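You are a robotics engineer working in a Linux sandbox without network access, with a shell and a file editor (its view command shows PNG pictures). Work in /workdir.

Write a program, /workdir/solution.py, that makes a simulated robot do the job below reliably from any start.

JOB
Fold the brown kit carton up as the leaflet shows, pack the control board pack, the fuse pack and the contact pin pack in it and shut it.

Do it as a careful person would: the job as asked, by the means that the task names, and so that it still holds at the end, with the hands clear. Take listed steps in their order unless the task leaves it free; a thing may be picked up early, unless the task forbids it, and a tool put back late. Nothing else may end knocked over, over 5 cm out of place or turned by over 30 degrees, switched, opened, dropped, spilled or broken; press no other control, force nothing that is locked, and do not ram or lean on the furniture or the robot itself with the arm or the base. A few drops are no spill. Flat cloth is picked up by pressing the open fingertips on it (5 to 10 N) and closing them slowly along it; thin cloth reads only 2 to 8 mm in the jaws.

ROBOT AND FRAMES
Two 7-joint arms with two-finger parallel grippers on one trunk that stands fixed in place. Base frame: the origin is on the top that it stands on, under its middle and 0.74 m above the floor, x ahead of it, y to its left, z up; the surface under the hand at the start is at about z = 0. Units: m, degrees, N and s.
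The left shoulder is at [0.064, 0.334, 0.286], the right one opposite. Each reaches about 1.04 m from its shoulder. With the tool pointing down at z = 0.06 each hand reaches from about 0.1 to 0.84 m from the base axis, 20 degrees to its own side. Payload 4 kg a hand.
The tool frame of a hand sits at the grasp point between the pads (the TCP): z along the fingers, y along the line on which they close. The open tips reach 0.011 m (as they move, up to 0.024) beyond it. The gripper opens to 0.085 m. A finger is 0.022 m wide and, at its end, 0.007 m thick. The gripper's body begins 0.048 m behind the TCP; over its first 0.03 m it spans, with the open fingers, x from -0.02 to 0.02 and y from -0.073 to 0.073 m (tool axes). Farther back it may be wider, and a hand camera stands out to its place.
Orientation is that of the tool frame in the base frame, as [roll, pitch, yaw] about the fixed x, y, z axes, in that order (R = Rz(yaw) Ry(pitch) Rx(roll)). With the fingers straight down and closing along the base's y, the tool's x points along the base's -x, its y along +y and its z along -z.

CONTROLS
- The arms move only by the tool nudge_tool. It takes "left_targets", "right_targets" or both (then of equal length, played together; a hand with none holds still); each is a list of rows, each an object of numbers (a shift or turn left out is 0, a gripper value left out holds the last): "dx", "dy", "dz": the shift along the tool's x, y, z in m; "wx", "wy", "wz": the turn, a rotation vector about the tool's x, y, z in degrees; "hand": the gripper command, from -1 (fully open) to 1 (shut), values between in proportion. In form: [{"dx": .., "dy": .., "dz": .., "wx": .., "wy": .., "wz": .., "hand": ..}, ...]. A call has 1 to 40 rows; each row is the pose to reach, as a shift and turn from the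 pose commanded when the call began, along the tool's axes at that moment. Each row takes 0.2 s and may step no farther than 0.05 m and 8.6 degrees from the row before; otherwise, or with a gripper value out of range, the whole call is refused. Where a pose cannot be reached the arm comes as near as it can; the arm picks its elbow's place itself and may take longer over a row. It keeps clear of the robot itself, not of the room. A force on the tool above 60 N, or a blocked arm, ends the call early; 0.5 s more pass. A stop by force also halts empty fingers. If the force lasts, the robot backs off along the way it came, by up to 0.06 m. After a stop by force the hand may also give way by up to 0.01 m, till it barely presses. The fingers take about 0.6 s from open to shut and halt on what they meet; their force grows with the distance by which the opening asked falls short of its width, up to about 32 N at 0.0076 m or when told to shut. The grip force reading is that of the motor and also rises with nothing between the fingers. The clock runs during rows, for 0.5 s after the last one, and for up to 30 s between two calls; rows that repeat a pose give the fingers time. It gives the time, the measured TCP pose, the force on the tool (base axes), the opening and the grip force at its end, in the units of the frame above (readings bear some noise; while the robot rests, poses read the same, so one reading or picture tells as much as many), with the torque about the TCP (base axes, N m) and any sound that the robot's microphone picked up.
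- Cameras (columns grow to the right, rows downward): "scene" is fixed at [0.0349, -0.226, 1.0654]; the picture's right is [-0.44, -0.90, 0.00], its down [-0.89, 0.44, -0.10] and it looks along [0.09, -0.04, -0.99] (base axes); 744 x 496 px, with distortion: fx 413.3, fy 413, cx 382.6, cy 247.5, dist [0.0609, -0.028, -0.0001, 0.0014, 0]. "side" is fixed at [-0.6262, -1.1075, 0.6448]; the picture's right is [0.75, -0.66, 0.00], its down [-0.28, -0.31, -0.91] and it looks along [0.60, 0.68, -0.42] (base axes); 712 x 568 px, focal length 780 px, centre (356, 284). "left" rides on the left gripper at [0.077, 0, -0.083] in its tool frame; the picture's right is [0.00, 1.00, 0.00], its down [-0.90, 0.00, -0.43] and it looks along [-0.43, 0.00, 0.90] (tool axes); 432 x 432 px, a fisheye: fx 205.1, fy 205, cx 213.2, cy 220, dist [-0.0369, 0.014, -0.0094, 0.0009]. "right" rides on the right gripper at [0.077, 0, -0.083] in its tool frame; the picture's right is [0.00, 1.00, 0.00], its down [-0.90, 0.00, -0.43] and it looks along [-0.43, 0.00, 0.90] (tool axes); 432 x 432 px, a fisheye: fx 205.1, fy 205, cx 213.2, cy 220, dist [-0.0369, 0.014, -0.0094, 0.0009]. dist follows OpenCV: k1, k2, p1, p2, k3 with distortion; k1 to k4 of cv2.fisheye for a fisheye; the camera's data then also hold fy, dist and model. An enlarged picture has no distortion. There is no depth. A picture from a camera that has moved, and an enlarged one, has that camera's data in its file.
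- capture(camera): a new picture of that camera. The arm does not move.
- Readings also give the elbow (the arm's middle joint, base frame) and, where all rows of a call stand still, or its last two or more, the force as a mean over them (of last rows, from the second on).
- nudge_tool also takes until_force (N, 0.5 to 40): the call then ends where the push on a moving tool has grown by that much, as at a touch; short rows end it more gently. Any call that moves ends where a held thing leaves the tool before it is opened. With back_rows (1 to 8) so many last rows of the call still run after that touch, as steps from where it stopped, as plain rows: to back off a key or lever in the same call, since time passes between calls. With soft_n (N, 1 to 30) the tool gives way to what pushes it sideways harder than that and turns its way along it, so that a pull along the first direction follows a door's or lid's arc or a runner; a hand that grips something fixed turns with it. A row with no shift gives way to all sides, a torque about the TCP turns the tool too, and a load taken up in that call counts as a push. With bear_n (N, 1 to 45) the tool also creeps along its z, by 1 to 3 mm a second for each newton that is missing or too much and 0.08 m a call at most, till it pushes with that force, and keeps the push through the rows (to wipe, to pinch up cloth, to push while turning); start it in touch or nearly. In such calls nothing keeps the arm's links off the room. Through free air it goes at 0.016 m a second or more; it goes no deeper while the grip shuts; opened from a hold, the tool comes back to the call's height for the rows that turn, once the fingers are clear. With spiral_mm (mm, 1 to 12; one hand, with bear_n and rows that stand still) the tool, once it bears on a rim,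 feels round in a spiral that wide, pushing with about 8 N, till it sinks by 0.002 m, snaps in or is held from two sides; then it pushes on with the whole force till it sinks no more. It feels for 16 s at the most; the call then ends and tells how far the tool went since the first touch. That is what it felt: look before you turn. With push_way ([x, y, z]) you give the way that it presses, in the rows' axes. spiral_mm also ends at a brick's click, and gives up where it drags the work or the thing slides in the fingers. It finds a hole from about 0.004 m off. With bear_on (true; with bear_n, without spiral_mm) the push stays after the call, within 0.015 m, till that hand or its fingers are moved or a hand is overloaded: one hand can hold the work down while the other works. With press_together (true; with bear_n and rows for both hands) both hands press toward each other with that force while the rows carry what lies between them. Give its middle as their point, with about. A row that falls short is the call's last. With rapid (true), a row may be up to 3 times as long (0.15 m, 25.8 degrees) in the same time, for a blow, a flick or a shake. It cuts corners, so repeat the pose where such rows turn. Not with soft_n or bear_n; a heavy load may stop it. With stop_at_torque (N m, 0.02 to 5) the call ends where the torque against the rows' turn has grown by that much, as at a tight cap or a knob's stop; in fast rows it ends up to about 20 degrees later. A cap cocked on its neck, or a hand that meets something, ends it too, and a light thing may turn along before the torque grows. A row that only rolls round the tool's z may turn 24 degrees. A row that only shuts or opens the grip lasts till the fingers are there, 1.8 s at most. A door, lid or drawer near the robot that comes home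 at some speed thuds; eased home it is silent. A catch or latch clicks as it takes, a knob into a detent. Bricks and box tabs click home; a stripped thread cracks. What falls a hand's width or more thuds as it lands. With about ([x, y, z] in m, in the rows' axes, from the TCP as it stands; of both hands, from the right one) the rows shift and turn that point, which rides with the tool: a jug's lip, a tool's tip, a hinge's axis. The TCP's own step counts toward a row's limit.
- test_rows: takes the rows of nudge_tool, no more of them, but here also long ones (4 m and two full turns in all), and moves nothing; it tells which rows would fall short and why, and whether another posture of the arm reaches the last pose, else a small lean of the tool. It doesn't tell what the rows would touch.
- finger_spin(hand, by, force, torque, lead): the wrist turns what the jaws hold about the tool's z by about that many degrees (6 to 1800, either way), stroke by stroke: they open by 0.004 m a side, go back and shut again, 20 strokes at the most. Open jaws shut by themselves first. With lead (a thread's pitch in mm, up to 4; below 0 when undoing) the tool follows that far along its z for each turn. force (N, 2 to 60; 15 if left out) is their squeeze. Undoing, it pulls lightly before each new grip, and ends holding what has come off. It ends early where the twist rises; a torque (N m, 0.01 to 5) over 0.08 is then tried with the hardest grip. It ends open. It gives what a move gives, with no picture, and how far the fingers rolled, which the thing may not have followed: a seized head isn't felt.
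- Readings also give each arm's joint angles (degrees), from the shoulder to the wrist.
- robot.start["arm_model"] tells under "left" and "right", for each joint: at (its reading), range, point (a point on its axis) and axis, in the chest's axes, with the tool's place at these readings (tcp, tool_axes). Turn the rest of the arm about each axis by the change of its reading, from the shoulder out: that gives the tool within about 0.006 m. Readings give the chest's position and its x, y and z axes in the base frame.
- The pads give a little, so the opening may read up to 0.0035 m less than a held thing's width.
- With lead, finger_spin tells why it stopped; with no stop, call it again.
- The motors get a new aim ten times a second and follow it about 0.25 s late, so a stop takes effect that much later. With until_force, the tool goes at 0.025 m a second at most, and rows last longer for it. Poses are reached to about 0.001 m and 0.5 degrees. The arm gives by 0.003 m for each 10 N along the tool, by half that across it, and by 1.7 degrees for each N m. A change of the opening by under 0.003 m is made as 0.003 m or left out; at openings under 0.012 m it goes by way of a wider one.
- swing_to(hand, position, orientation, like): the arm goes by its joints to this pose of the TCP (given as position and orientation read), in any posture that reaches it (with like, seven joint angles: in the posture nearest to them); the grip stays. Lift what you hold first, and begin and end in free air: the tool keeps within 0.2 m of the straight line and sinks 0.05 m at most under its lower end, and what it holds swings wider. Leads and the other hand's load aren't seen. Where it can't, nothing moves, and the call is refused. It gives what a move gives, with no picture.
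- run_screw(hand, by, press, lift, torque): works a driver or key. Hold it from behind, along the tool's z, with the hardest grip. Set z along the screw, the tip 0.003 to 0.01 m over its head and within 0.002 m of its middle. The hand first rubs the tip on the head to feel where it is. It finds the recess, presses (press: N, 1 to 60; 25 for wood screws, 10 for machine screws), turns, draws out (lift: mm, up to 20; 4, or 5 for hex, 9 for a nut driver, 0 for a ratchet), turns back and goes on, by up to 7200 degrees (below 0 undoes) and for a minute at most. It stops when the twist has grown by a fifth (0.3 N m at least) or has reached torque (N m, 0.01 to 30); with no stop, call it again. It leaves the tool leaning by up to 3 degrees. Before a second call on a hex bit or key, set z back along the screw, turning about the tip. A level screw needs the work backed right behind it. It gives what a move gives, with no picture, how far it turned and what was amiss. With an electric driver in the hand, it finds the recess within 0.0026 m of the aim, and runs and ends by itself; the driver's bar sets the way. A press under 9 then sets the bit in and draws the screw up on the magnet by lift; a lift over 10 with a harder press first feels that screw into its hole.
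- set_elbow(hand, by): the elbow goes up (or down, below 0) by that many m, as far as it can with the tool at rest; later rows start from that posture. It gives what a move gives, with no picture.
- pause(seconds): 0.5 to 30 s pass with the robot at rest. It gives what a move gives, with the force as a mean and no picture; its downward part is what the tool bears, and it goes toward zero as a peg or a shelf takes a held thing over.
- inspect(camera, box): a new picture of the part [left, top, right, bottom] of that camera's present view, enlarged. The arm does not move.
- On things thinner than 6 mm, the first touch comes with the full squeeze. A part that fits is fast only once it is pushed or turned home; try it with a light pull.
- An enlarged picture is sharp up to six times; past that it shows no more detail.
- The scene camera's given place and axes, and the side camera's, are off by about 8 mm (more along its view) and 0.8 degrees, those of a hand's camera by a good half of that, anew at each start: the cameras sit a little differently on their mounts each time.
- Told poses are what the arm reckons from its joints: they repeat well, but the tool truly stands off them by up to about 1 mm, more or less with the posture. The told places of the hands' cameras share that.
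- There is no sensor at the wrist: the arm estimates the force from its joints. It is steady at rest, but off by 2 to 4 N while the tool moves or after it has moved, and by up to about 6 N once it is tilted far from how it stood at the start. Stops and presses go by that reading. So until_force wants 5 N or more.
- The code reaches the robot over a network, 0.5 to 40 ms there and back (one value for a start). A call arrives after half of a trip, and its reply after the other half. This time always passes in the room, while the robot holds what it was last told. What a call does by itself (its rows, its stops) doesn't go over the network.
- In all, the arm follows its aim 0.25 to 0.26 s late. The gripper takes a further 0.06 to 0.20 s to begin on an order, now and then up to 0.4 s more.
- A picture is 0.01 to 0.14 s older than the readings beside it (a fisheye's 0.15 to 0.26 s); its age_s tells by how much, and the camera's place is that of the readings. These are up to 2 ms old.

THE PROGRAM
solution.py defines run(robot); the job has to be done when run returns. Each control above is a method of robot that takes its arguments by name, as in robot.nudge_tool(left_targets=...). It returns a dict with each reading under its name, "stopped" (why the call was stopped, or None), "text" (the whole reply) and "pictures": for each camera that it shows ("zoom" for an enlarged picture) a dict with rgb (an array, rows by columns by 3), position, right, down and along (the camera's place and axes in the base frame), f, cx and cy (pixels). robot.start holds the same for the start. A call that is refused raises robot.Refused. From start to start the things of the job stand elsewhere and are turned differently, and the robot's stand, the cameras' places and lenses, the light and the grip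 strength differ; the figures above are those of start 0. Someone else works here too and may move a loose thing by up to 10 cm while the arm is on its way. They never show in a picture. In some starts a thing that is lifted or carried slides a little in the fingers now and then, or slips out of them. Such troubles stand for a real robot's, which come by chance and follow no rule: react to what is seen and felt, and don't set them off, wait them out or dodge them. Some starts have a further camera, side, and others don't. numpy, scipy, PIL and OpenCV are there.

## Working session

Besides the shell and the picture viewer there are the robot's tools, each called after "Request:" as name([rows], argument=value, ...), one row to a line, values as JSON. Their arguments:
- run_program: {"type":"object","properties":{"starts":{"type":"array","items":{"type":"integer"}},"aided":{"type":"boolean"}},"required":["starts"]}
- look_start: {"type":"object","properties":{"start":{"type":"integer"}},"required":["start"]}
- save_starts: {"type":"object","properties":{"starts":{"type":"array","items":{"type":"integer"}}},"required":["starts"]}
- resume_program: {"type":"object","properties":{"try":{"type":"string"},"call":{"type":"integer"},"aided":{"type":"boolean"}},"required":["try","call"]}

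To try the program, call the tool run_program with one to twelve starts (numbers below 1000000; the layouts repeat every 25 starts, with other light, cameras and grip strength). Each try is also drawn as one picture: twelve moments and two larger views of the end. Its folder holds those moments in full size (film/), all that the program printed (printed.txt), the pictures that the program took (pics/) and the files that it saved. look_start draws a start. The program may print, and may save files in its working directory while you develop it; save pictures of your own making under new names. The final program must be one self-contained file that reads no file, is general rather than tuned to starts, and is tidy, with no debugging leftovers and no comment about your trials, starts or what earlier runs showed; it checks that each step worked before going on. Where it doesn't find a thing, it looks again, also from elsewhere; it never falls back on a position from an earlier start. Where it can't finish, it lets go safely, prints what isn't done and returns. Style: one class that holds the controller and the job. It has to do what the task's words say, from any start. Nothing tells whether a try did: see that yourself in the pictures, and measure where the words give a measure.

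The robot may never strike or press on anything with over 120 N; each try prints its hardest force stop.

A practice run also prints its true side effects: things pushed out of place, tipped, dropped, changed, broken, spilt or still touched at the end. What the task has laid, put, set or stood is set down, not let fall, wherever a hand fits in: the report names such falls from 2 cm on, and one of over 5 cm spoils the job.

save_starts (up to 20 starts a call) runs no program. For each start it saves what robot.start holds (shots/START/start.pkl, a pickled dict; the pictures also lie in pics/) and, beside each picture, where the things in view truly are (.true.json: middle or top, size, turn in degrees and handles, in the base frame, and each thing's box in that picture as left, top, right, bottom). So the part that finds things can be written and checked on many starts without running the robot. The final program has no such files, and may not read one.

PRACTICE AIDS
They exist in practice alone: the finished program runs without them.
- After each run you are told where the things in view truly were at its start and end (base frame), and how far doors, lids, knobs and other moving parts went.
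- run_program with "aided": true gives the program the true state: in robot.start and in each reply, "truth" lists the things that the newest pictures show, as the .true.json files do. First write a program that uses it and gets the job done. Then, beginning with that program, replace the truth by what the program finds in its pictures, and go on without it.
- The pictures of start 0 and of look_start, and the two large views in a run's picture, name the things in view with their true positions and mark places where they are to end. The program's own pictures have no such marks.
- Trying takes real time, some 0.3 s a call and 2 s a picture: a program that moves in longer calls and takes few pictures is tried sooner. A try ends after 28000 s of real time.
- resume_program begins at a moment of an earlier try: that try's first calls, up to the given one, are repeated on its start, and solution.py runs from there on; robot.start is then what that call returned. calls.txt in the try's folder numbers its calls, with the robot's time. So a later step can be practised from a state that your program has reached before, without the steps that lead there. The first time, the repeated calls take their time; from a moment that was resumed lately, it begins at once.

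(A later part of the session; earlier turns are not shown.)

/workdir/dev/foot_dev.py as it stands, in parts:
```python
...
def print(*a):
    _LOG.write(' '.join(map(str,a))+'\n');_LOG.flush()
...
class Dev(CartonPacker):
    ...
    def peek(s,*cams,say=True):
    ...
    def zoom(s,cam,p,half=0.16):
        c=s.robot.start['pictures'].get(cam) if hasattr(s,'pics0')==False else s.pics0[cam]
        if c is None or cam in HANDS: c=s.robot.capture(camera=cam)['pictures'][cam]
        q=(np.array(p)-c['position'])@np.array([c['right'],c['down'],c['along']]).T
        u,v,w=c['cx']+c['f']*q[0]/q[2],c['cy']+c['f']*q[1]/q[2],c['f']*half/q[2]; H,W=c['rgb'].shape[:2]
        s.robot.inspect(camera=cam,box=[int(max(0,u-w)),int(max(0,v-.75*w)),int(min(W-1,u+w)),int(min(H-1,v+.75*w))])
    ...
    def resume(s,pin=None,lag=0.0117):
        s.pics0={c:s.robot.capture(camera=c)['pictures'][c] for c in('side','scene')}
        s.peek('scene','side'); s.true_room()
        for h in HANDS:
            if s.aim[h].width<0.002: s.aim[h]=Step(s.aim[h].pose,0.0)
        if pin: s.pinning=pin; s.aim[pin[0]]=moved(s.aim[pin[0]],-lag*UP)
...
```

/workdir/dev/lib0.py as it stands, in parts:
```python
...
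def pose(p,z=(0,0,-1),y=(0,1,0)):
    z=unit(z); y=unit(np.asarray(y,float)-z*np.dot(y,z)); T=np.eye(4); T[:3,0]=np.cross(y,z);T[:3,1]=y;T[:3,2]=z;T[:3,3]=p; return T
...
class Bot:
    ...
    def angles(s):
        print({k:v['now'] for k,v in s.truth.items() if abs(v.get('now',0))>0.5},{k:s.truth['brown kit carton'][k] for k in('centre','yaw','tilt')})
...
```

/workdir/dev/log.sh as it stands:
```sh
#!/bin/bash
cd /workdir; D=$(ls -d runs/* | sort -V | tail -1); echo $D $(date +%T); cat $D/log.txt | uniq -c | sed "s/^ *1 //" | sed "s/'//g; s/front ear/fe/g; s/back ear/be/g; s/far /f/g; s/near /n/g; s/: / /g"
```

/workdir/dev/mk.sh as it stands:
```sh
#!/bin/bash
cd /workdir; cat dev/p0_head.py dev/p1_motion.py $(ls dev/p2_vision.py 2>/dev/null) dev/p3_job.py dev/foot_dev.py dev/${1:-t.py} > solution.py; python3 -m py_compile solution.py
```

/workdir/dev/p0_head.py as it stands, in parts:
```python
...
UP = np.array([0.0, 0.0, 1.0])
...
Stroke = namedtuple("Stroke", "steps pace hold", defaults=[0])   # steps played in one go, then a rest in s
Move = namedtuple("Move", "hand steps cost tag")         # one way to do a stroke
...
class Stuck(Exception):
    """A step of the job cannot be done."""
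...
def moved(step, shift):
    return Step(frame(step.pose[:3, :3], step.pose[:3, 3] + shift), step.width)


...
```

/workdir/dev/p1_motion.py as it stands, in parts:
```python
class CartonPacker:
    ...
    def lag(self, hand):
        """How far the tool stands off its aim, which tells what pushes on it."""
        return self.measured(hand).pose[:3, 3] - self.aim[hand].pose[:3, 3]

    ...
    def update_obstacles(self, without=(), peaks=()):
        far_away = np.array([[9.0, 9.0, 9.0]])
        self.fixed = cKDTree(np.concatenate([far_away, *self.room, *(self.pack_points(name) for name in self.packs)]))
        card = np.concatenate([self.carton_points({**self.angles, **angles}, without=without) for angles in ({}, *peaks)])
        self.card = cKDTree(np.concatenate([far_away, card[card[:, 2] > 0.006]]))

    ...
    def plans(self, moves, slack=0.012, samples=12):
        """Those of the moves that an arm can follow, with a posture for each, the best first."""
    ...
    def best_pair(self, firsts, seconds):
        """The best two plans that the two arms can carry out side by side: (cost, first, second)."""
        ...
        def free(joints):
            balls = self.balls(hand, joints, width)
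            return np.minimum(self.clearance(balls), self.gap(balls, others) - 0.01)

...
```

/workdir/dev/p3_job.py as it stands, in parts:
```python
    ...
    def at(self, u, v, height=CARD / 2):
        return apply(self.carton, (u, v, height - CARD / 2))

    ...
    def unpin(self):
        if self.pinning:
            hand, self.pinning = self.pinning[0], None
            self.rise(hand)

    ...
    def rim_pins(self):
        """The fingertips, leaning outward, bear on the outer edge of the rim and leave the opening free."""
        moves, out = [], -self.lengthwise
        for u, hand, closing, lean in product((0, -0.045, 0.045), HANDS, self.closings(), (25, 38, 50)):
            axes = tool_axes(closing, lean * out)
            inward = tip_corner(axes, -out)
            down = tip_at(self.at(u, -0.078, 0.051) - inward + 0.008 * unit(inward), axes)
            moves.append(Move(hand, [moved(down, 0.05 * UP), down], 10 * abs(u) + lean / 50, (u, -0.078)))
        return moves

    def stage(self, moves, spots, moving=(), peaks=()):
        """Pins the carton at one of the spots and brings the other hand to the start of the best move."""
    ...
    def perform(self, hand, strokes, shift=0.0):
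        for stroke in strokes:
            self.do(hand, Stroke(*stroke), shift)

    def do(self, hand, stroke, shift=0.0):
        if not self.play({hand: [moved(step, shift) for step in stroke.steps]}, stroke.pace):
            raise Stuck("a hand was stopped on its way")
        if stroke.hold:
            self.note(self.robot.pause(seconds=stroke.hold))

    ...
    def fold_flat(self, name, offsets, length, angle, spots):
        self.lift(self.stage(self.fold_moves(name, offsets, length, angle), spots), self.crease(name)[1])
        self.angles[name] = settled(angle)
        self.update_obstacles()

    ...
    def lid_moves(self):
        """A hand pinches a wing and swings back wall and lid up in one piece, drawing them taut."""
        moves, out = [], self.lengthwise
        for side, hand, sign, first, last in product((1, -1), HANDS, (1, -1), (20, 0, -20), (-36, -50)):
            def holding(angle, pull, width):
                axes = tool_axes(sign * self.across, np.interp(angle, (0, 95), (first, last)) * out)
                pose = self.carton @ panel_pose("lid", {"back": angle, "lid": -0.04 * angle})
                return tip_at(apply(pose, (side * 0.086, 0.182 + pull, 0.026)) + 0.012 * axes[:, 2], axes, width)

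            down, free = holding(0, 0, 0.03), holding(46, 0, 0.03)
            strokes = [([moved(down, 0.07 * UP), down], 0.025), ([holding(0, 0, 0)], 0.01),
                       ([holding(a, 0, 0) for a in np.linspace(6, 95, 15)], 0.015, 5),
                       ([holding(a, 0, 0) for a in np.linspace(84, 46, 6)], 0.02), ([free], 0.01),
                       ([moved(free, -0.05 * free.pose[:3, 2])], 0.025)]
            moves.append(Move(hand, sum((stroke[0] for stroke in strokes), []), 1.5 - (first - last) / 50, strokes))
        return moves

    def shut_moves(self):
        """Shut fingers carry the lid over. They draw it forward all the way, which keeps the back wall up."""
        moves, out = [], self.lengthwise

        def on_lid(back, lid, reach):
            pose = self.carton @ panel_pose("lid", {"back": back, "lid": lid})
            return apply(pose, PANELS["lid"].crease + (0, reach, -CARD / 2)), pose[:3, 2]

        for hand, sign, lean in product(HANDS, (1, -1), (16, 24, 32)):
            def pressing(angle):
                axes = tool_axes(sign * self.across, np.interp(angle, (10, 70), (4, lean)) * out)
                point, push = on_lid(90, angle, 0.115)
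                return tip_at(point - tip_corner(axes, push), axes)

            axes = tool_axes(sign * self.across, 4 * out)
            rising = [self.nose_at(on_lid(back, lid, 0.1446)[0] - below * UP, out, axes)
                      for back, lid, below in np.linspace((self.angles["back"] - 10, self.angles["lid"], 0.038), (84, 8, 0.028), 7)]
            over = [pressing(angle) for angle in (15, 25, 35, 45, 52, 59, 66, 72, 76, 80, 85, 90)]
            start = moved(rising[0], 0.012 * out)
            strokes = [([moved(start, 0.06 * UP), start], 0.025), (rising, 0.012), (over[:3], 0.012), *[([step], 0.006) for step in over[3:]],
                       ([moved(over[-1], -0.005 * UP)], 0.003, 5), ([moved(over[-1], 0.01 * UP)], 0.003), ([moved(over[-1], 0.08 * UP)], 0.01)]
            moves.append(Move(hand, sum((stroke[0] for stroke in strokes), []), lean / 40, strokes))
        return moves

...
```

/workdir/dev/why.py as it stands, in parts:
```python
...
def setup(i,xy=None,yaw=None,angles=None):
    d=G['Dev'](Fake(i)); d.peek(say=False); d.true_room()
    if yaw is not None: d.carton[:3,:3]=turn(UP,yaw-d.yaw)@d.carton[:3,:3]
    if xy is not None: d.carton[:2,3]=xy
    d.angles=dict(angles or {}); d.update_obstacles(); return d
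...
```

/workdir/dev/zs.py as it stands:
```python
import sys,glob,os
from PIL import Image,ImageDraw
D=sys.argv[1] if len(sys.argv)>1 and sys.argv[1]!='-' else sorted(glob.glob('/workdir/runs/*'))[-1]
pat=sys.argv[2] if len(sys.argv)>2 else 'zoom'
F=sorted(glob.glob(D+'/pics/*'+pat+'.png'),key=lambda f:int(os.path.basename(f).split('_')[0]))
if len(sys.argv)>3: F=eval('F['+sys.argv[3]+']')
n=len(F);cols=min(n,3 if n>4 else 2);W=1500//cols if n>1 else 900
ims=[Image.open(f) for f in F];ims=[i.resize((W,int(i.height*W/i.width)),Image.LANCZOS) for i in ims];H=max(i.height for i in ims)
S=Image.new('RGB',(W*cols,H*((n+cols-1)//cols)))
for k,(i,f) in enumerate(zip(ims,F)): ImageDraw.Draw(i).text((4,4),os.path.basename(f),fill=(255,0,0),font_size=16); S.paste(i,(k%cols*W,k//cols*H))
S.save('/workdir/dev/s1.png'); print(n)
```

```bash
cd /workdir; dev/log.sh | cut -c1-170 | tail -60; python3 dev/zs.py - zoom -12:
```

```text
runs/055_start5 13:03:01
#4 t502 TRUE [ 0.256 -0.126] 6.1 {front 89.5, rim 80.0, inner 99.0, flap 94.1, fside 88.8, fbe 83.2, nside 88.7, nfe 89.6, nbe 83.1}
#10 stage right [-0.24, -0.0, -0.97, -0.0, 1.0, -0.0] [ 64.  31. -15. 108.  -8.  47. 114.] pin (left, (0.055, 0.175)) [-0.5, 0.0, -0.87, 1.0, 0.0, -1.0] F [-0.2, 3.8, 25.
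#21 t542 TRUE [ 0.258  -0.1263] 6.0 {rim 79.9, inner 99.1, flap 94.0, fside 88.7, fbe 83.1, nside 88.7, nbe 83.1, nwing 87.5}
      6   REFUSED swing_to left it found no way there; nothing moved
#30 stage right [0.07, 0.0, -1.0, 0.0, -1.0, -0.0] [ 57.  40.   4.  87.   0.  51. -48.] pin (left, (-0.055, 0.175)) [0.35, 0.35, -0.87, 0.0, -1.0, -0.0] F [-0.9, 1.9, 31.
#41 t596 TRUE [ 0.2571 -0.1261] 6.1 {inner 99.1, flap 94.0, fside 88.7, fbe 83.1, fwing 88.9, nside 88.7, nfe 89.6, nbe 83.0, nwing 87.4}
  #42 t598 l tip [-43.9 180.5  90.3] lag [-0.1 -0.   0.3] F [-0. -0.  2.] w 0.0 
  #47 t610 r tip [ 44.9 -79.7  61. ] lag [0.  0.2 0.3] F [ 1. -3. -2.] w 0.0 
  #48 t611 r tip [ 44.5 -80.6  43. ] lag [-0.4 -0.7  2.2] F [ 2. -5.  5.] w 0.0 
#48 stage left [0.0, -0.34, -0.94, 1.0, -0.0, 0.0] [   8.   24.  -30.  131.  -11.   15. -121.] pin (right, (0.045, -0.078)) [-0.0, 0.77, -0.64, -1.0, 0.0, -0.0] F [2.1, -
  #49 t613 l tip [ 86.  177.6  16.1] lag [-0.  -0.4 -0.1] F [-1. -0.  0.] w 0.03 
      {back -0.0, lid 0.0, flap 94.0, fwing 88.9}
  #51 t614 l tip [ 85.9 177.8  15.8] lag [-0.1 -0.2 -0.3] F [-0. -1.  0.] w 0.0033 
      {back 0.2, lid -0.1, flap 94.0, fwing 89.8}
  #53 t617 l tip [87.5 57.7 96.4] lag [ 1.6  4.9 -0.1] F [3. 8. 2.] w 0.0027 
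      {back 90.6, lid 2.7, flap 94.0, fwing 89.3}
  #56 t625 l tip [ 85.7 134.   84.1] lag [-0.3 -0.2  1.5] F [ 0. -1.  5.] w 0.0027 
      {back 43.2, lid 19.9, flap 94.0, fwing 90.1}
  #58 t627 l tip [ 86.5 134.5  83.3] lag [ 0.5 -0.   0.6] F [ 0. -1. -0.] w 0.03 
      {back 41.2, lid 4.7, flap 94.0, fwing 88.9}
  #60 t628 l tip [ 86.1 128.5 132.2] lag [ 0.1  0.2 -0.1] F [-0. -1. -0.] w 0.03 
      {back 41.2, lid 4.7, flap 94.0, fwing 88.9}
  #62 t628 r tip [ 44.2 -79.6  90.1] lag [-0.7  0.4  0.2] F [ 1. -3. -3.] w 0.0 
#64 t628 TRUE [ 0.254  -0.1109] 6.1 {front 89.5, rim 78.8, inner 100.2, back 41.2, lid 4.7, flap 94.0, fside 88.7, fbe 84.8, fwing 88.9, nfe 89.6, nwing 87.4}
  #69 t636 r tip [ 44.6 -79.6  60.6] lag [-0.5  0.3 -0.1] F [ 1. -3. -1.] w 0.0 
  #70 t638 r tip [ 44.5 -80.1  39.9] lag [-0.6 -0.2 -0.8] F [ 2. -3. -1.] w 0.0 
  #71 t638 r tip [ 44.9 -80.   90. ] lag [-0.3 -0.   0.1] F [ 1. -3. -3.] w 0.0 
STUCK the fingertip did not come down on the flat card
6
```

View /workdir/dev/s1.png

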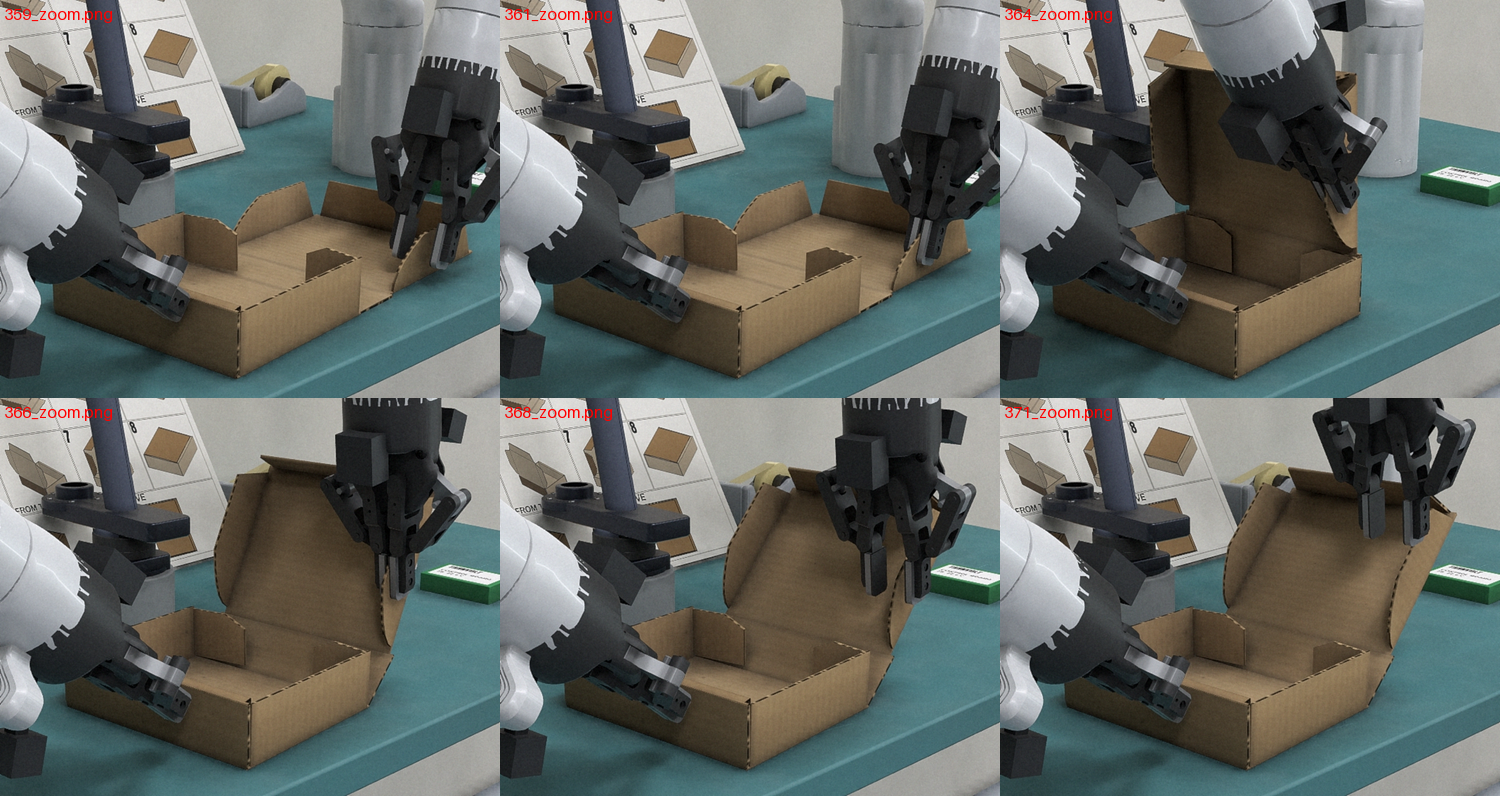

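```bash
cd /workdir; sed -i 's/self.closings(), (25, 38, 50)):/self.closings(), (22, 30, 37)):/' dev/p3_job.py; cat dev/why.py; cat > /tmp/w.py <<'E'
import sys; sys.path.insert(0,'/workdir/dev'); sys.path.insert(0,'/workdir')
from why import *
import time
LID=('back','lid','flap','far wing','near wing')
A={'front':89.5,'rim':80,'inner':99,'flap':94,'far side':88.8,'near side':88.8,'far back ear':83,'near back ear':83,'far front ear':89,'near front ear':89,'far wing':88,'near wing':88}
for ang,fn in (({},'lid_moves'),({'back':41,'lid':4},'shut_moves')):
    d=setup(5,(0.257,-0.126),6,{**A,**ang})
    d.update_obstacles(without=LID); p=d.plans(getattr(d,fn)()); d.update_obstacles()
    q=d.plans(d.rim_pins(),slack=0.005); c,a,b=d.best_pair(p,q)
    print(fn,len(p),len(q),c, a and (a.move.hand,np.round(a.move.steps[0].pose[:3,2],2),np.round(b.move.steps[0].pose[:3,2],2),b.move.tag))
E
dev/mk.sh; python3 /tmp/w.py
```

```text
from fake import *
def setup(i,xy=None,yaw=None,angles=None):
    d=G['Dev'](Fake(i)); d.peek(say=False); d.true_room()
    if yaw is not None: d.carton[:3,:3]=turn(UP,yaw-d.yaw)@d.carton[:3,:3]
    if xy is not None: d.carton[:2,3]=xy
    d.angles=dict(angles or {}); d.update_obstacles(); return d
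def why(d,moves,n=12):
    for m in moves[:n]:
        st=[m.steps[int(round(k))] for k in np.linspace(0,len(m.steps)-1,min(12,len(m.steps)))]
        P=np.array([s.pose for s in st]); q=d.first_guesses(m.hand,P[:1])[0]; tr=[];ms=[]
        for k in range(len(st)):
            q,miss=d.inverse(m.hand,q,np.repeat(P[k:k+1],len(q),0),5 if k else 18); tr.append(q); a=d.arms[m.hand]
            ms.append((miss<0.002)&(np.minimum(q-a['low'],a['high']-q).min(1)>np.radians(3)))
        ok=np.all(ms,0); tr=np.array(tr).transpose(1,0,2)
        if not ok.any(): print(m.hand,round(m.cost,2),'IK',np.sum(ms,1)); continue
        b=d.balls(m.hand,tr[ok],np.array([s.width for s in st])); f=d.clearance(b,0.012); k=f.min(1).argmax(); j=f[k].argmin(); B=b[k,j]
        card=np.minimum(d.card.query(B)[0],B[:,2])-RADII+0.012; card[FINGER_BALLS]=1
        mo=(np.linalg.norm(B[:,None]-d.mounts[:,:3],axis=2)-d.mounts[:,3]).min(1)-RADII; mo[len(HAND_BALLS)]=1; fx=d.fixed.query(B)[0]-RADII
        print(m.hand,round(m.cost,2),'free %.0f'%(f[k,j]*1e3),'step',j,'card %.0f b%d mount %.0f b%d fixed %.0f'%(card.min()*1e3,card.argmin(),mo.min()*1e3,mo.argmin(),fx.min()*1e3))
TRAY={'far side':60,'near side':60,**{e+' '+k+' ear':90 for e in('far','near') for k in('front','back')}}
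lid_moves 80 70 3.4686575900310626 ('left', array([-0., -0., -1.]), array([-0.06,  0.6 , -0.8 ]), (0.045, -0.078))
shut_moves 33 70 4.8688805325831535 ('left', array([ 0.01, -0.07, -1.  ]), array([-0.06,  0.6 , -0.8 ]), (0.045, -0.078))
```

Request:
resume_program(try="runs/046_start5", call=249, aided=true)

```text
start 5: the program ran to its end; ended at 661 s after 98 calls; force stops 1, the hardest at 69 N; side effects: kit front is still touched; kit roll is still touched; kit lid is still touched; picture: runs/056_start5/film.png
truly, at the start (base frame, m): brown kit carton middle [0.224, -0.134, 0.002], turned -3.0 degrees; control board pack middle [0.197, 0.263, 0.01], turned 39.0 degrees; brown kit carton inside top [0.224, -0.132, 0.003], turned -3.0 degrees; fuse pack middle [0.318, 0.268, 0.009], turned -61.0 degrees; contact pin pack middle [0.278, -0.442, 0.009], turned 5.0 degrees; brown kit carton right lid wing middle [0.34, 0.059, 0.002], turned to 0.0 degrees (shut 90.0, open 0.0); brown kit carton right back ear middle [0.344, -0.04, 0.002], turned to 0.0 degrees (shut 90.0, open 0.0); brown kit carton right front ear middle [0.333, -0.243, 0.002], turned to -0.0 degrees (shut 90.0, open 0.0); brown kit carton right side middle [0.339, -0.14, 0.002], turned to 0.0 degrees (shut 90.0, open 0.0); brown kit carton lid middle [0.234, 0.062, 0.002], turned to 0.0 degrees (shut 90.0, open 0.0); brown kit carton back wall middle [0.229, -0.034, 0.002], turned to -0.0 degrees (shut 90.0, open 0.0); brown kit carton lid flap middle [0.239, 0.153, 0.002], turned to 0.0 degrees (shut 90.0, open 0.0); brown kit carton inner wall middle [0.215, -0.289, 0.002], turned to 0.0 degrees (shut 90.0, open 0.0); brown kit carton wall top middle [0.217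, -0.262, 0.002], turned to -0.0 degrees (shut 90.0, open 0.0); brown kit carton front wall middle [0.218, -0.235, 0.002], turned to -0.0 degrees (shut 90.0, open 0.0); brown kit carton left lid wing middle [0.129, 0.071, 0.002], turned to 0.0 degrees (shut 90.0, open 0.0)
truly, at the end (base frame, m): brown kit carton middle [0.257, -0.105, 0.002], turned 7.0 degrees; control board pack middle [0.197, 0.314, 0.01], turned 4.0 degrees; fuse pack middle [0.332, 0.285, 0.009], turned -63.0 degrees; contact pin pack middle [0.278, -0.442, 0.009], turned 5.0 degrees; brown kit carton right front ear middle [0.328, -0.17, 0.026], turned to 89.6 degrees (shut 90.0, open 0.0); brown kit carton wall top middle [0.266, -0.178, 0.05], turned to 90.6 degrees (shut 90.0, open 0.0); brown kit carton lid flap middle [0.265, -0.17, 0.071], turned to 91.8 degrees (shut 90.0, open 0.0); brown kit carton lid middle [0.256, -0.098, 0.07], turned to 73.1 degrees (shut 90.0, open 0.0); brown kit carton front wall middle [0.266, -0.181, 0.026], turned to 89.4 degrees (shut 90.0, open 0.0); brown kit carton right lid wing middle [0.344, -0.095, 0.053], turned to 88.4 degrees (shut 90.0, open 0.0); brown kit carton left lid wing middle [0.17, -0.116, 0.053], turned to 88.0 degrees (shut 90.0, open 0.0); brown kit carton right side middle [0.348, -0.094, 0.026], turned to 89.4 degrees (shut 90.0, open 0.0); brown kit carton left side middle [0.166, -0.116, 0.026], turned to 89.4 degrees (shut 90.0, open 0.0); brown kit carton back wall middle [0.248, -0.029, 0.026], turned to 90.5 degrees (shut 90.0, open 0.0); brown kit carton left back ear middle [0.184, -0.04, 0.026], turned to 90.0 degrees (shut 90.0, open 0.0); brown kit carton right back ear middle [0.312, -0.024, 0.026], turned to 90.0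 degrees (shut 90.0, open 0.0)
truly, parts that move: brown kit carton right lid wing turns from 90 (shut) to 0 (open) degrees: 0 at the start, 0 to 149.8 on the way, 88.4 at the end; brown kit carton right back ear turns from 90 (shut) to 0 (open) degrees: 0 at the start, 0 to 90 on the way, 90 at the end; brown kit carton right front ear turns from 90 (shut) to 0 (open) degrees: -0 at the start, -0 to 90.8 on the way, 89.6 at the end; brown kit carton right side turns from 90 (shut) to 0 (open) degrees: 0 at the start, 0 to 89.4 on the way, 89.4 at the end; brown kit carton lid turns from 90 (shut) to 0 (open) degrees: 0 at the start, -0.2 to 73.1 on the way, 73.1 at the end; brown kit carton back wall turns from 90 (shut) to 0 (open) degrees: -0 at the start, -0.2 to 90.5 on the way, 90.5 at the end; brown kit carton lid flap turns from 90 (shut) to 0 (open) degrees: 0 at the start, 0 to 94.1 on the way, 91.8 at the end; brown kit carton inner wall turns from 90 (shut) to 0 (open) degrees: 0 at the start, 0 to 99.6 on the way, 88.6 at the end
```

```bash
cd /workdir; dev/log.sh | cut -c1-170 | tail -52; python3 dev/zs.py - zoom -12:
```

```text
#4 t502 TRUE [ 0.256 -0.126] 6.1 {front 89.5, rim 80.0, inner 99.0, flap 94.1, fside 88.8, fbe 83.2, nside 88.7, nfe 89.6, nbe 83.1}
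#10 stage right [-0.24, -0.0, -0.97, -0.0, 1.0, -0.0] [ 64.  31. -15. 108.  -8.  47. 114.] pin (left, (0.055, 0.175)) [-0.5, 0.0, -0.87, 1.0, 0.0, -1.0] F [-1.5, 4.5, 27.
#20 t541 TRUE [ 0.258  -0.1266] 6.0 {rim 79.9, inner 99.1, flap 94.0, fside 88.7, fbe 83.1, nside 88.7, nbe 83.1, nwing 88.0}
      6   REFUSED swing_to left it found no way there; nothing moved
#29 stage right [0.07, -0.0, -1.0, 0.0, -1.0, 0.0] [ 56.  40.   3.  87.   1.  51. -49.] pin (left, (-0.055, 0.175)) [0.35, 0.35, -0.87, 0.0, -1.0, -0.0] F [-1.7, 0.5, 31.
#40 t595 TRUE [ 0.258  -0.1268] 6.0 {inner 99.1, flap 94.0, fside 88.7, fbe 83.1, fwing 88.4, nside 88.7, nfe 89.6, nbe 83.0, nwing 88.0}
  #41 t597 l tip [-45.2 180.8  90.8] lag [ 0.  -0.2  0.8] F [0. 0. 1.] w 0.0 
  #46 t612 r tip [ 44.  -80.3  60.9] lag [-0.9  0.  -0.4] F [ 1. -1. -0.] w 0.0 
  #47 t613 r tip [ 45.4 -81.1  46.9] lag [ 0.4 -0.9  5.5] F [ 3. -4. 16.] w 0.0 
#47 stage left [0.0, 0.0, -1.0, -1.0, 0.0, 0.0] [ 63.  19. -11. 129.   7.  32.   5.] pin (right, (0.045, -0.078)) [-0.0, 0.6, -0.8, -1.0, 0.0, -0.0] F [2.9, -3.6, 16.0] 3
  #48 t614 l tip [-86.2 182.5  15.4] lag [-0.2  0.5 -0.1] F [-0. -1.  1.] w 0.03 
      {back -0.0, lid 0.0, flap 94.0, nwing 88.0}
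  #50 t616 l tip [-86.5 182.7  14.8] lag [-0.5  0.7 -0.6] F [-1. -1.  1.] w 0.0027 
      {back -0.0, lid -0.0, flap 94.0, nwing 89.8}
  #52 t619 l tip [-87.2  55.  100.4] lag [-1.   2.1  3.8] F [-1.  6.  9.] w 0.0033 
      {lid 3.1, flap 94.0, nwing 89.7}
  #55 t626 l tip [-86.6 136.4  84.7] lag [-0.6 -0.2  1.7] F [-2. -1.  4.] w 0.0027 
      {back 36.7, lid 37.7, flap 94.0, nwing 89.6}
  #57 t628 l tip [-85.5 136.9  83.1] lag [0.5 0.3 0. ] F [ 1. -0.  1.] w 0.03 
      {back 38.8, lid 13.4, flap 94.0, nwing 88.1}
  #59 t629 l tip [-86.2 121.7 131. ] lag [-0.2  0.2  0.2] F [0. 0. 1.] w 0.03 
      {lid 13.4, flap 94.0, nwing 88.1}
  #61 t630 r tip [ 43.8 -80.8  90.2] lag [-1.2 -0.4  0.2] F [ 0. -1. -2.] w 0.0 
#63 t630 TRUE [ 0.257  -0.1042] 6.7 {front 89.5, rim 79.5, inner 99.5, lid 13.4, flap 94.0, fside 88.8, ffe 89.6, nside 88.8, nfe 89.6, nbe 84.4, nwing 88.1}
  #68 t642 r tip [ 45.2 -80.6  60.9] lag [ 0.3 -0.3 -0.4] F [ 0. -1. -0.] w 0.0 
  #69 t644 r tip [ 44.7 -80.7  47.2] lag [-0.4 -0.6  5.8] F [-0. -4. 17.] w 0.0 
#69 stage left [0.0, -0.07, -1.0, 1.0, 0.0, 0.0] [  44.    2.   -1.  134.   -4.   40. -138.] pin (right, (0.045, -0.078)) [-0.0, 0.6, -0.8, -1.0, 0.0, -0.0] F [0.4, -3.9,
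  #70 t645 l tip [ -0.3 247.1  86.6] lag [-0.3 -0.1  0.1] F [-1. -1.  0.] w 0.0 
      {lid 13.4, flap 94.0, fwing 88.4, nwing 88.0}
  #72 t650 l tip [ -0.1  89.  165.7] lag [-0.1 -0.1 -0.7] F [-0. -1.  1.] w 0.0 
      {back 74.4, lid 21.7, flap 94.0, fwing 88.4, nwing 88.0}
  #74 t652 l tip [ -0.1  22.6 141.4] lag [-0.1  0.   0. ] F [1. 1. 1.] w 0.0 
      {back 90.5, lid 34.2, flap 94.0, fwing 88.4, nwing 88.0}
  #76 t653 l tip [ -0.2   7.2 128.2] lag [-0.2  0.4  0.3] F [-1.  1.  1.] w 0.0 
      {back 90.5, lid 44.1, flap 94.0, fwing 88.4, nwing 88.0}
  #78 t654 l tip [ -0.2  -3.  117.3] lag [-0.2 -0.2  0.4] F [-0.  1.  0.] w 0.0 
      {back 90.5, lid 51.3, flap 94.0, fwing 88.4, nwing 88.0}
  #80 t655 l tip [ -0.4 -10.6 105.3] lag [-0.3  0.6  0.4] F [-0.  1.  0.] w 0.0 
      {back 90.5, lid 58.2, flap 94.0, fwing 88.4, nwing 88.0}
  #82 t657 l tip [  0.5 -37.3 102.9] lag [ 0.4 -0.1 -0. ] F [-0.  0.  1.] w 0.0 
      {lid 65.5, flap 94.0, fwing 88.4, nwing 88.0}
  #84 t658 l tip [ -0.1 -41.7  92.3] lag [-0.  -0.2  0.2] F [-1.  0.  1.] w 0.0 
      {lid 71.4, flap 94.0, fwing 88.4, nwing 88.0}
  #86 t659 l tip [ -0.2 -42.4  89.8] lag [-0.2  1.5  5.3] F [-3.  5. 12.] w 0.0 
      {lid 72.6, flap 94.0, fwing 88.4, nwing 88.0}
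  #88 t660 l tip [ -0.1 -42.7  89.3] lag [-0.1  2.9 12.8] F [-5. 15. 28.] w 0.0 
      {lid 72.6, flap 93.3, fwing 88.4, nwing 88.0}
  #90 t660 l tip [ -0.1 -43.2  88.8] lag [-0.2  4.  22.1] F [-5. 23. 45.] w 0.0 
      {lid 72.9, flap 94.0, fwing 88.4, nwing 88.0}
  #92 nudge_tool [stopped in row 2 (left hand) the force on the tool passed its limit at 69 N (the readings are from after the stop); the commanded pose is now the measur
  #92 t662 l tip [ -0.2 -42.9  89.3] lag [0. 0. 0.] F [-1.  2.  2.] w 0.0 (SHORT, [39.9, 32.7, -25.9, 123.0, -18.3, -3.2, -136.4])
STUCK a hand was stopped on its way
12
```

View /workdir/dev/s1.png

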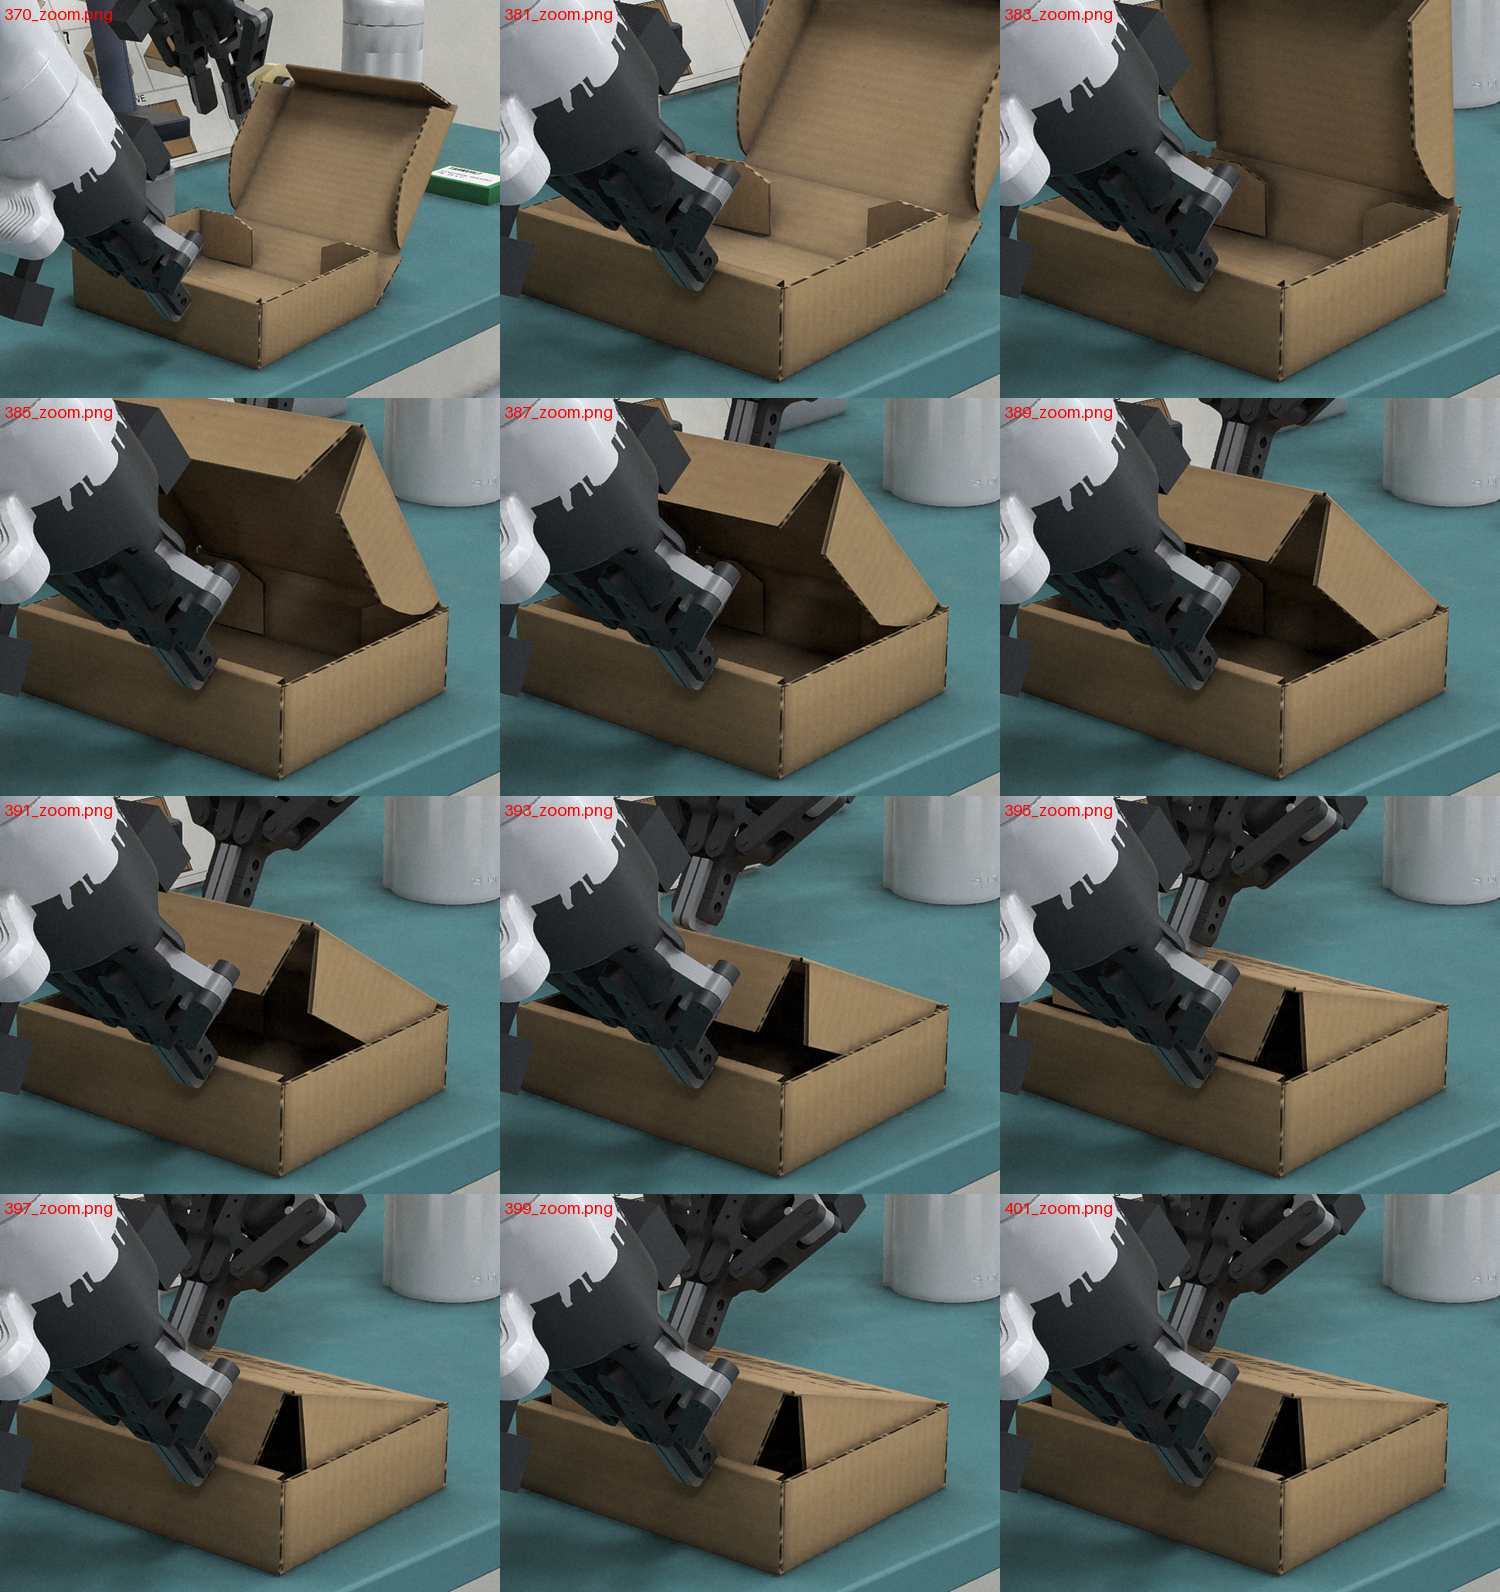

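```bash
cd /workdir; python3 - <<'E'
import re
s=open('dev/p3_job.py').read()
old=s[s.index("            down, free = holding(0, 0, 0.03)"):s.index("            moves.append(Move(hand, sum((stroke[0] for stroke in strokes), []), 1.5 - (first - last)")]
new='''            down, free = holding(0, 0, 0.03), holding(84, 0, 0.02)
            strokes = [([moved(down, 0.07 * UP), down], 0.025), ([holding(0, 0, 0)], 0.01),
                       ([holding(a, 0.002 * (a > 40), 0) for a in np.linspace(6, 93, 15)], 0.015, 5),
                       ([holding(84, 0, 0)], 0.02), ([free], 0.01), ([moved(free, -0.05 * free.pose[:3, 2])], 0.025)]
'''
s=s.replace(old,new)
old=s[s.index("            over = [pressing(angle) for angle in (15, 25"):s.index("            moves.append(Move(hand, sum((stroke[0] for stroke in strokes), []), lean / 40, strokes))")]
new='''            over = [pressing(angle) for angle in (15, 25, 35, 45, 52, 59, 66, 70, 74, 78, 82, 86, 90)]
            start = moved(rising[0], 0.012 * out)
            strokes = [([moved(start, 0.06 * UP), start], 0.025), (rising, 0.012), (over[:8], 0.012), *[([step], 0.006) for step in over[8:]],
                       ([moved(over[-1], -0.005 * UP)], 0.003, 5), ([moved(over[-1], 0.01 * UP)], 0.003), ([moved(over[-1], 0.08 * UP)], 0.01)]
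'''
s=s.replace(old,new)
open('dev/p3_job.py','w').write(s)
E
cat > dev/t.py <<'E'
LID=('back','lid','flap','far wing','near wing')
def trial(d):
    d.resume(('right',(0,0.05)),0.0115); d.loud=False
    for name,s in (('near wing',1),('far wing',-1)):
        d.fold_flat(name,(0,),0.040,155,[(s*0.045,0.21,0),(s*0.055,0.175,0.3)])
        d.peek('scene')
    d.loud=True; d.show=LID; d.watch=(d.at(0,0.05,0.08),0.2)
    m=d.stage(d.lid_moves(),[],LID); d.perform(m.hand,m.tag)
    d.unpin(); d.angles.update(back=40,lid=0); d.peek('scene','side')
    m=d.stage(d.shut_moves(),[],LID); h=m.hand
    d.watch=None; d.perform(h,m.tag[:2])
    d.watch=(d.at(0,0.01,0.05),0.14); d.show=LID+('rim',)
    d.perform(h,m.tag[2:4])
    base=d.aim[h]
    for k in range(1,6):
        if d.lag(h)[2]<0.0008 and k>1: break
        d.do(h,Stroke([moved(base,0.002*k*d.lengthwise)],0.002))
    if d.lag(h)[2]>0.001: raise Stuck('flap')
    for s in m.tag[4:8]:
        d.perform(h,[s])
        if d.lag(h)[2]>0.008: raise Stuck('jam')
    d.perform(h,m.tag[8:]); d.unpin(); d.robot.pause(seconds=5); d.peek('scene','side'); d.zoom('side',*d.watch)
E
dev/mk.sh
```

```text
(no output)
```

Request:
resume_program(try="runs/046_start5", call=249, aided=true)

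```text
start 5: the program ran to its end; ended at 656 s after 87 calls; force stops 0; side effects: kit front is still touched; kit lid is still touched; picture: runs/057_start5/film.png
truly, at the start (base frame, m): brown kit carton middle [0.224, -0.134, 0.002], turned -3.0 degrees; control board pack middle [0.197, 0.263, 0.01], turned 39.0 degrees; brown kit carton inside top [0.224, -0.132, 0.003], turned -3.0 degrees; fuse pack middle [0.318, 0.268, 0.009], turned -61.0 degrees; contact pin pack middle [0.278, -0.442, 0.009], turned 5.0 degrees; brown kit carton right lid wing middle [0.34, 0.059, 0.002], turned to 0.0 degrees (shut 90.0, open 0.0); brown kit carton right back ear middle [0.344, -0.04, 0.002], turned to 0.0 degrees (shut 90.0, open 0.0); brown kit carton right front ear middle [0.333, -0.243, 0.002], turned to -0.0 degrees (shut 90.0, open 0.0); brown kit carton right side middle [0.339, -0.14, 0.002], turned to 0.0 degrees (shut 90.0, open 0.0); brown kit carton lid middle [0.234, 0.062, 0.002], turned to 0.0 degrees (shut 90.0, open 0.0); brown kit carton back wall middle [0.229, -0.034, 0.002], turned to -0.0 degrees (shut 90.0, open 0.0); brown kit carton lid flap middle [0.239, 0.153, 0.002], turned to 0.0 degrees (shut 90.0, open 0.0); brown kit carton inner wall middle [0.215, -0.289, 0.002], turned to 0.0 degrees (shut 90.0, open 0.0); brown kit carton wall top middle [0.217, -0.262, 0.002], turned to -0.0 degrees (shut 90.0, open 0.0); brown kit carton front wall middle [0.218, -0.235, 0.002], turned to -0.0 degrees (shut 90.0, open 0.0); brown kit carton left lid wing middle [0.129, 0.071, 0.002], turned to 0.0 degrees (shut 90.0, open 0.0)
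truly, at the end (base frame, m): brown kit carton middle [0.25, -0.129, 0.002], turned 21.0 degrees; control board pack middle [0.197, 0.314, 0.01], turned 4.0 degrees; fuse pack middle [0.332, 0.285, 0.009], turned -63.0 degrees; contact pin pack middle [0.278, -0.442, 0.009], turned 5.0 degrees; brown kit carton wall top middle [0.275, -0.198, 0.05], turned to 78.8 degrees (shut 90.0, open 0.0); brown kit carton right front ear middle [0.334, -0.176, 0.026], turned to 89.6 degrees (shut 90.0, open 0.0); brown kit carton lid middle [0.247, -0.122, 0.07], turned to 72.7 degrees (shut 90.0, open 0.0); brown kit carton lid flap middle [0.272, -0.191, 0.072], turned to 93.3 degrees (shut 90.0, open 0.0); brown kit carton front wall middle [0.276, -0.201, 0.026], turned to 89.5 degrees (shut 90.0, open 0.0); brown kit carton inner wall middle [0.274, -0.195, 0.027], turned to 100.2 degrees (shut 90.0, open 0.0); brown kit carton right lid wing middle [0.332, -0.099, 0.054], turned to 88.2 degrees (shut 90.0, open 0.0); brown kit carton left lid wing middle [0.167, -0.161, 0.054], turned to 87.1 degrees (shut 90.0, open 0.0); brown kit carton right side middle [0.336, -0.097, 0.026], turned to 88.8 degrees (shut 90.0, open 0.0); brown kit carton left side middle [0.163, -0.162, 0.026], turned to 88.7 degrees (shut 90.0, open 0.0); brown kit carton back wall middle [0.223, -0.058, 0.026], turned to 90.6 degrees (shut 90.0, open 0.0); brown kit carton right back ear middle [0.285, -0.038, 0.026], turned to 90.1 degrees (shut 90.0, open 0.0)
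truly, parts that move: brown kit carton right lid wing turns from 90 (shut) to 0 (open) degrees: 0 at the start, 0 to 149.5 on the way, 88.2 at the end; brown kit carton right back ear turns from 90 (shut) to 0 (open) degrees: 0 at the start, 0 to 90.1 on the way, 90.1 at the end; brown kit carton right front ear turns from 90 (shut) to 0 (open) degrees: -0 at the start, -0 to 90.6 on the way, 89.6 at the end; brown kit carton right side turns from 90 (shut) to 0 (open) degrees: 0 at the start, 0 to 88.8 on the way, 88.8 at the end; brown kit carton lid turns from 90 (shut) to 0 (open) degrees: 0 at the start, -8.5 to 75.6 on the way, 72.7 at the end; brown kit carton back wall turns from 90 (shut) to 0 (open) degrees: -0 at the start, -0.2 to 90.6 on the way, 90.6 at the end; brown kit carton lid flap turns from 90 (shut) to 0 (open) degrees: 0 at the start, 0 to 94.1 on the way, 93.3 at the end; brown kit carton inner wall turns from 90 (shut) to 0 (open) degrees: 0 at the start, 0 to 100.2 on the way, 100.2 at the end
```

```bash
cd /workdir; dev/log.sh | cut -c1-170 | tail -52; python3 dev/zs.py - zoom -9:
```

```text
runs/057_start5 13:19:07
#4 t502 TRUE [ 0.256 -0.126] 6.1 {front 89.5, rim 80.0, inner 99.0, flap 94.1, fside 88.8, fbe 83.2, nside 88.7, nfe 89.6, nbe 83.1}
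#10 stage right [-0.24, -0.0, -0.97, -0.0, 1.0, -0.0] [ 64.  31. -15. 108.  -7.  47. 114.] pin (left, (0.055, 0.175)) [-0.5, 0.0, -0.87, 1.0, 0.0, -1.0] F [-0.5, 4.6, 25.
#19 t541 TRUE [ 0.258  -0.1268] 6.0 {rim 79.9, inner 99.1, flap 94.0, fside 88.7, fbe 83.1, nside 88.7, nbe 83.1, nwing 88.4}
      6   REFUSED swing_to left it found no way there; nothing moved
#28 stage right [0.07, -0.0, -1.0, -0.0, -1.0, 0.0] [ 57.  40.   4.  87.   0.  51. -48.] pin (left, (-0.055, 0.175)) [0.35, 0.35, -0.87, 0.0, -1.0, -0.0] F [-1.3, 1.0, 30
#38 t595 TRUE [ 0.258  -0.1268] 6.0 {inner 99.1, flap 94.0, fside 88.7, fbe 83.1, fwing 88.2, nside 88.7, nfe 89.6, nbe 83.0, nwing 88.3}
  #39 t597 l tip [-45.7 181.3  90.2] lag [-0.5  0.5  0.2] F [-0. -1.  1.] w 0.0 
  #44 t609 r tip [ 44.8 -77.   63.1] lag [-0.2  0.1 -0.6] F [ 0. -2. -2.] w 0.0 
  #45 t610 r tip [ 44.9 -77.8  48.9] lag [-0.2 -0.8  5.1] F [ 1. -4. 15.] w 0.0 
#45 stage left [0.0, 0.0, -1.0, 1.0, -0.0, 0.0] [  89.   19.   22.  130.  -13.   33. -153.] pin (right, (0.045, -0.078)) [0.0, 0.6, -0.8, -0.0, -1.0, -1.0] F [1.2, -4.0, 
  #46 t612 l tip [-86.2 182.5  15.4] lag [-0.2  0.5 -0.1] F [0. 0. 2.] w 0.03 
      {back -0.0, lid 0.0, flap 94.0, nwing 88.3}
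  #48 t613 l tip [-86.3 182.6  14.7] lag [-0.3  0.5 -0.7] F [ 0. -0.  1.] w 0.0027 
      {back -0.0, lid 0.1, flap 94.0, nwing 89.8}
  #50 t616 l tip [-89.   59.5 100.8] lag [-2.9  3.2  1.4] F [-4.  5.  4.] w 0.0033 
      {lid -8.2, flap 93.9, nwing 86.2}
  #53 t623 l tip [-87.4  73.4 100.4] lag [-1.5  1.4  0.6] F [-1.  3.  3.] w 0.0033 
      {lid -4.3, flap 93.9, nwing 86.9}
  #55 t624 l tip [-86.   72.3 100. ] lag [-0.   0.5  0.2] F [0. 0. 1.] w 0.0201 
      {back 38.7, lid -0.3, flap 93.9, nwing 87.0}
  #57 t625 l tip [-85.6  45.3 142.4] lag [ 0.3 -0.1  0.1] F [ 1. -0.  1.] w 0.0201 
      {back 38.7, lid -0.3, nwing 87.0}
  #59 t626 r tip [ 44.  -77.4  90. ] lag [-1.  -0.1  0. ] F [ 1. -2. -2.] w 0.0 
#61 t626 TRUE [ 0.2616 -0.1228] 9.6 {front 89.5, rim 79.3, inner 99.7, back 38.7, fside 88.8, fbe 84.4, nside 88.8, nfe 89.6, nbe 84.4, nwing 87.0}
  #66 t641 r tip [ 45.1 -77.2  63. ] lag [ 0.1 -0.1 -0.7] F [ 0. -2. -2.] w 0.0 
  #67 t642 r tip [ 45.1 -77.7  48.6] lag [ 0.1 -0.7  4.9] F [ 0. -4. 14.] w 0.0 
#67 stage left [0.0, -0.07, -1.0, -1.0, 0.0, -0.0] [ 10.   9. -41. 138.   8.  32.  23.] pin (right, (0.045, -0.078)) [0.0, 0.6, -0.8, -0.0, -1.0, -1.0] F [0.9, -4.0, 13.9
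  #68 t643 l tip [ -0.7 269.4  54.7] lag [-0.7 -0.2 -0. ] F [-0.  0.  1.] w 0.0 
  #69 t648 l tip [ -0.   89.5 166.1] lag [-0.1  0.3 -0.3] F [-0.  0.  1.] w 0.0 
  #70 t652 l tip [  0.1 -39.8  96.2] lag [0.1 0.4 0.4] F [-1. -1.  2.] w 0.0 
      {rim 78.8, lid 69.6, flap 93.9, fwing 88.2, nwing 87.0}
  #72 t653 l tip [ -0.4 -42.5  89.9] lag [-0.5  0.2  1.7] F [-3.  2.  5.] w 0.0 
      {rim 78.8, lid 72.7, flap 93.9, fwing 88.2, nwing 87.1}
  #74 t653 l tip [ -0.4 -42.   90. ] lag [-0.5 -1.2  1.7] F [-2. -1.  4.] w 0.0 
      {rim 78.8, lid 73.5, flap 93.0, fwing 88.2, nwing 87.1}
  #76 t654 l tip [ -0.9 -40.2  89.4] lag [-0.9 -1.4  1.1] F [-2. -2.  4.] w 0.0 
      {rim 78.8, lid 75.6, flap 90.5, fwing 88.2, nwing 87.1}
  #78 t655 l tip [  0.1 -36.5  88.9] lag [0.  0.2 0.7] F [-2. -2.  1.] w 0.0 
      {rim 78.8, back 88.1, lid 75.2, flap 90.4, fwing 88.2, nwing 87.1}
  #80 t656 l tip [  0.  -42.1  88.6] lag [-0.1  2.7  8.1] F [-3.  9. 17.] w 0.0 
      {rim 78.8, lid 72.7, flap 93.3, fwing 88.2, nwing 87.1}
STUCK jam
9
```

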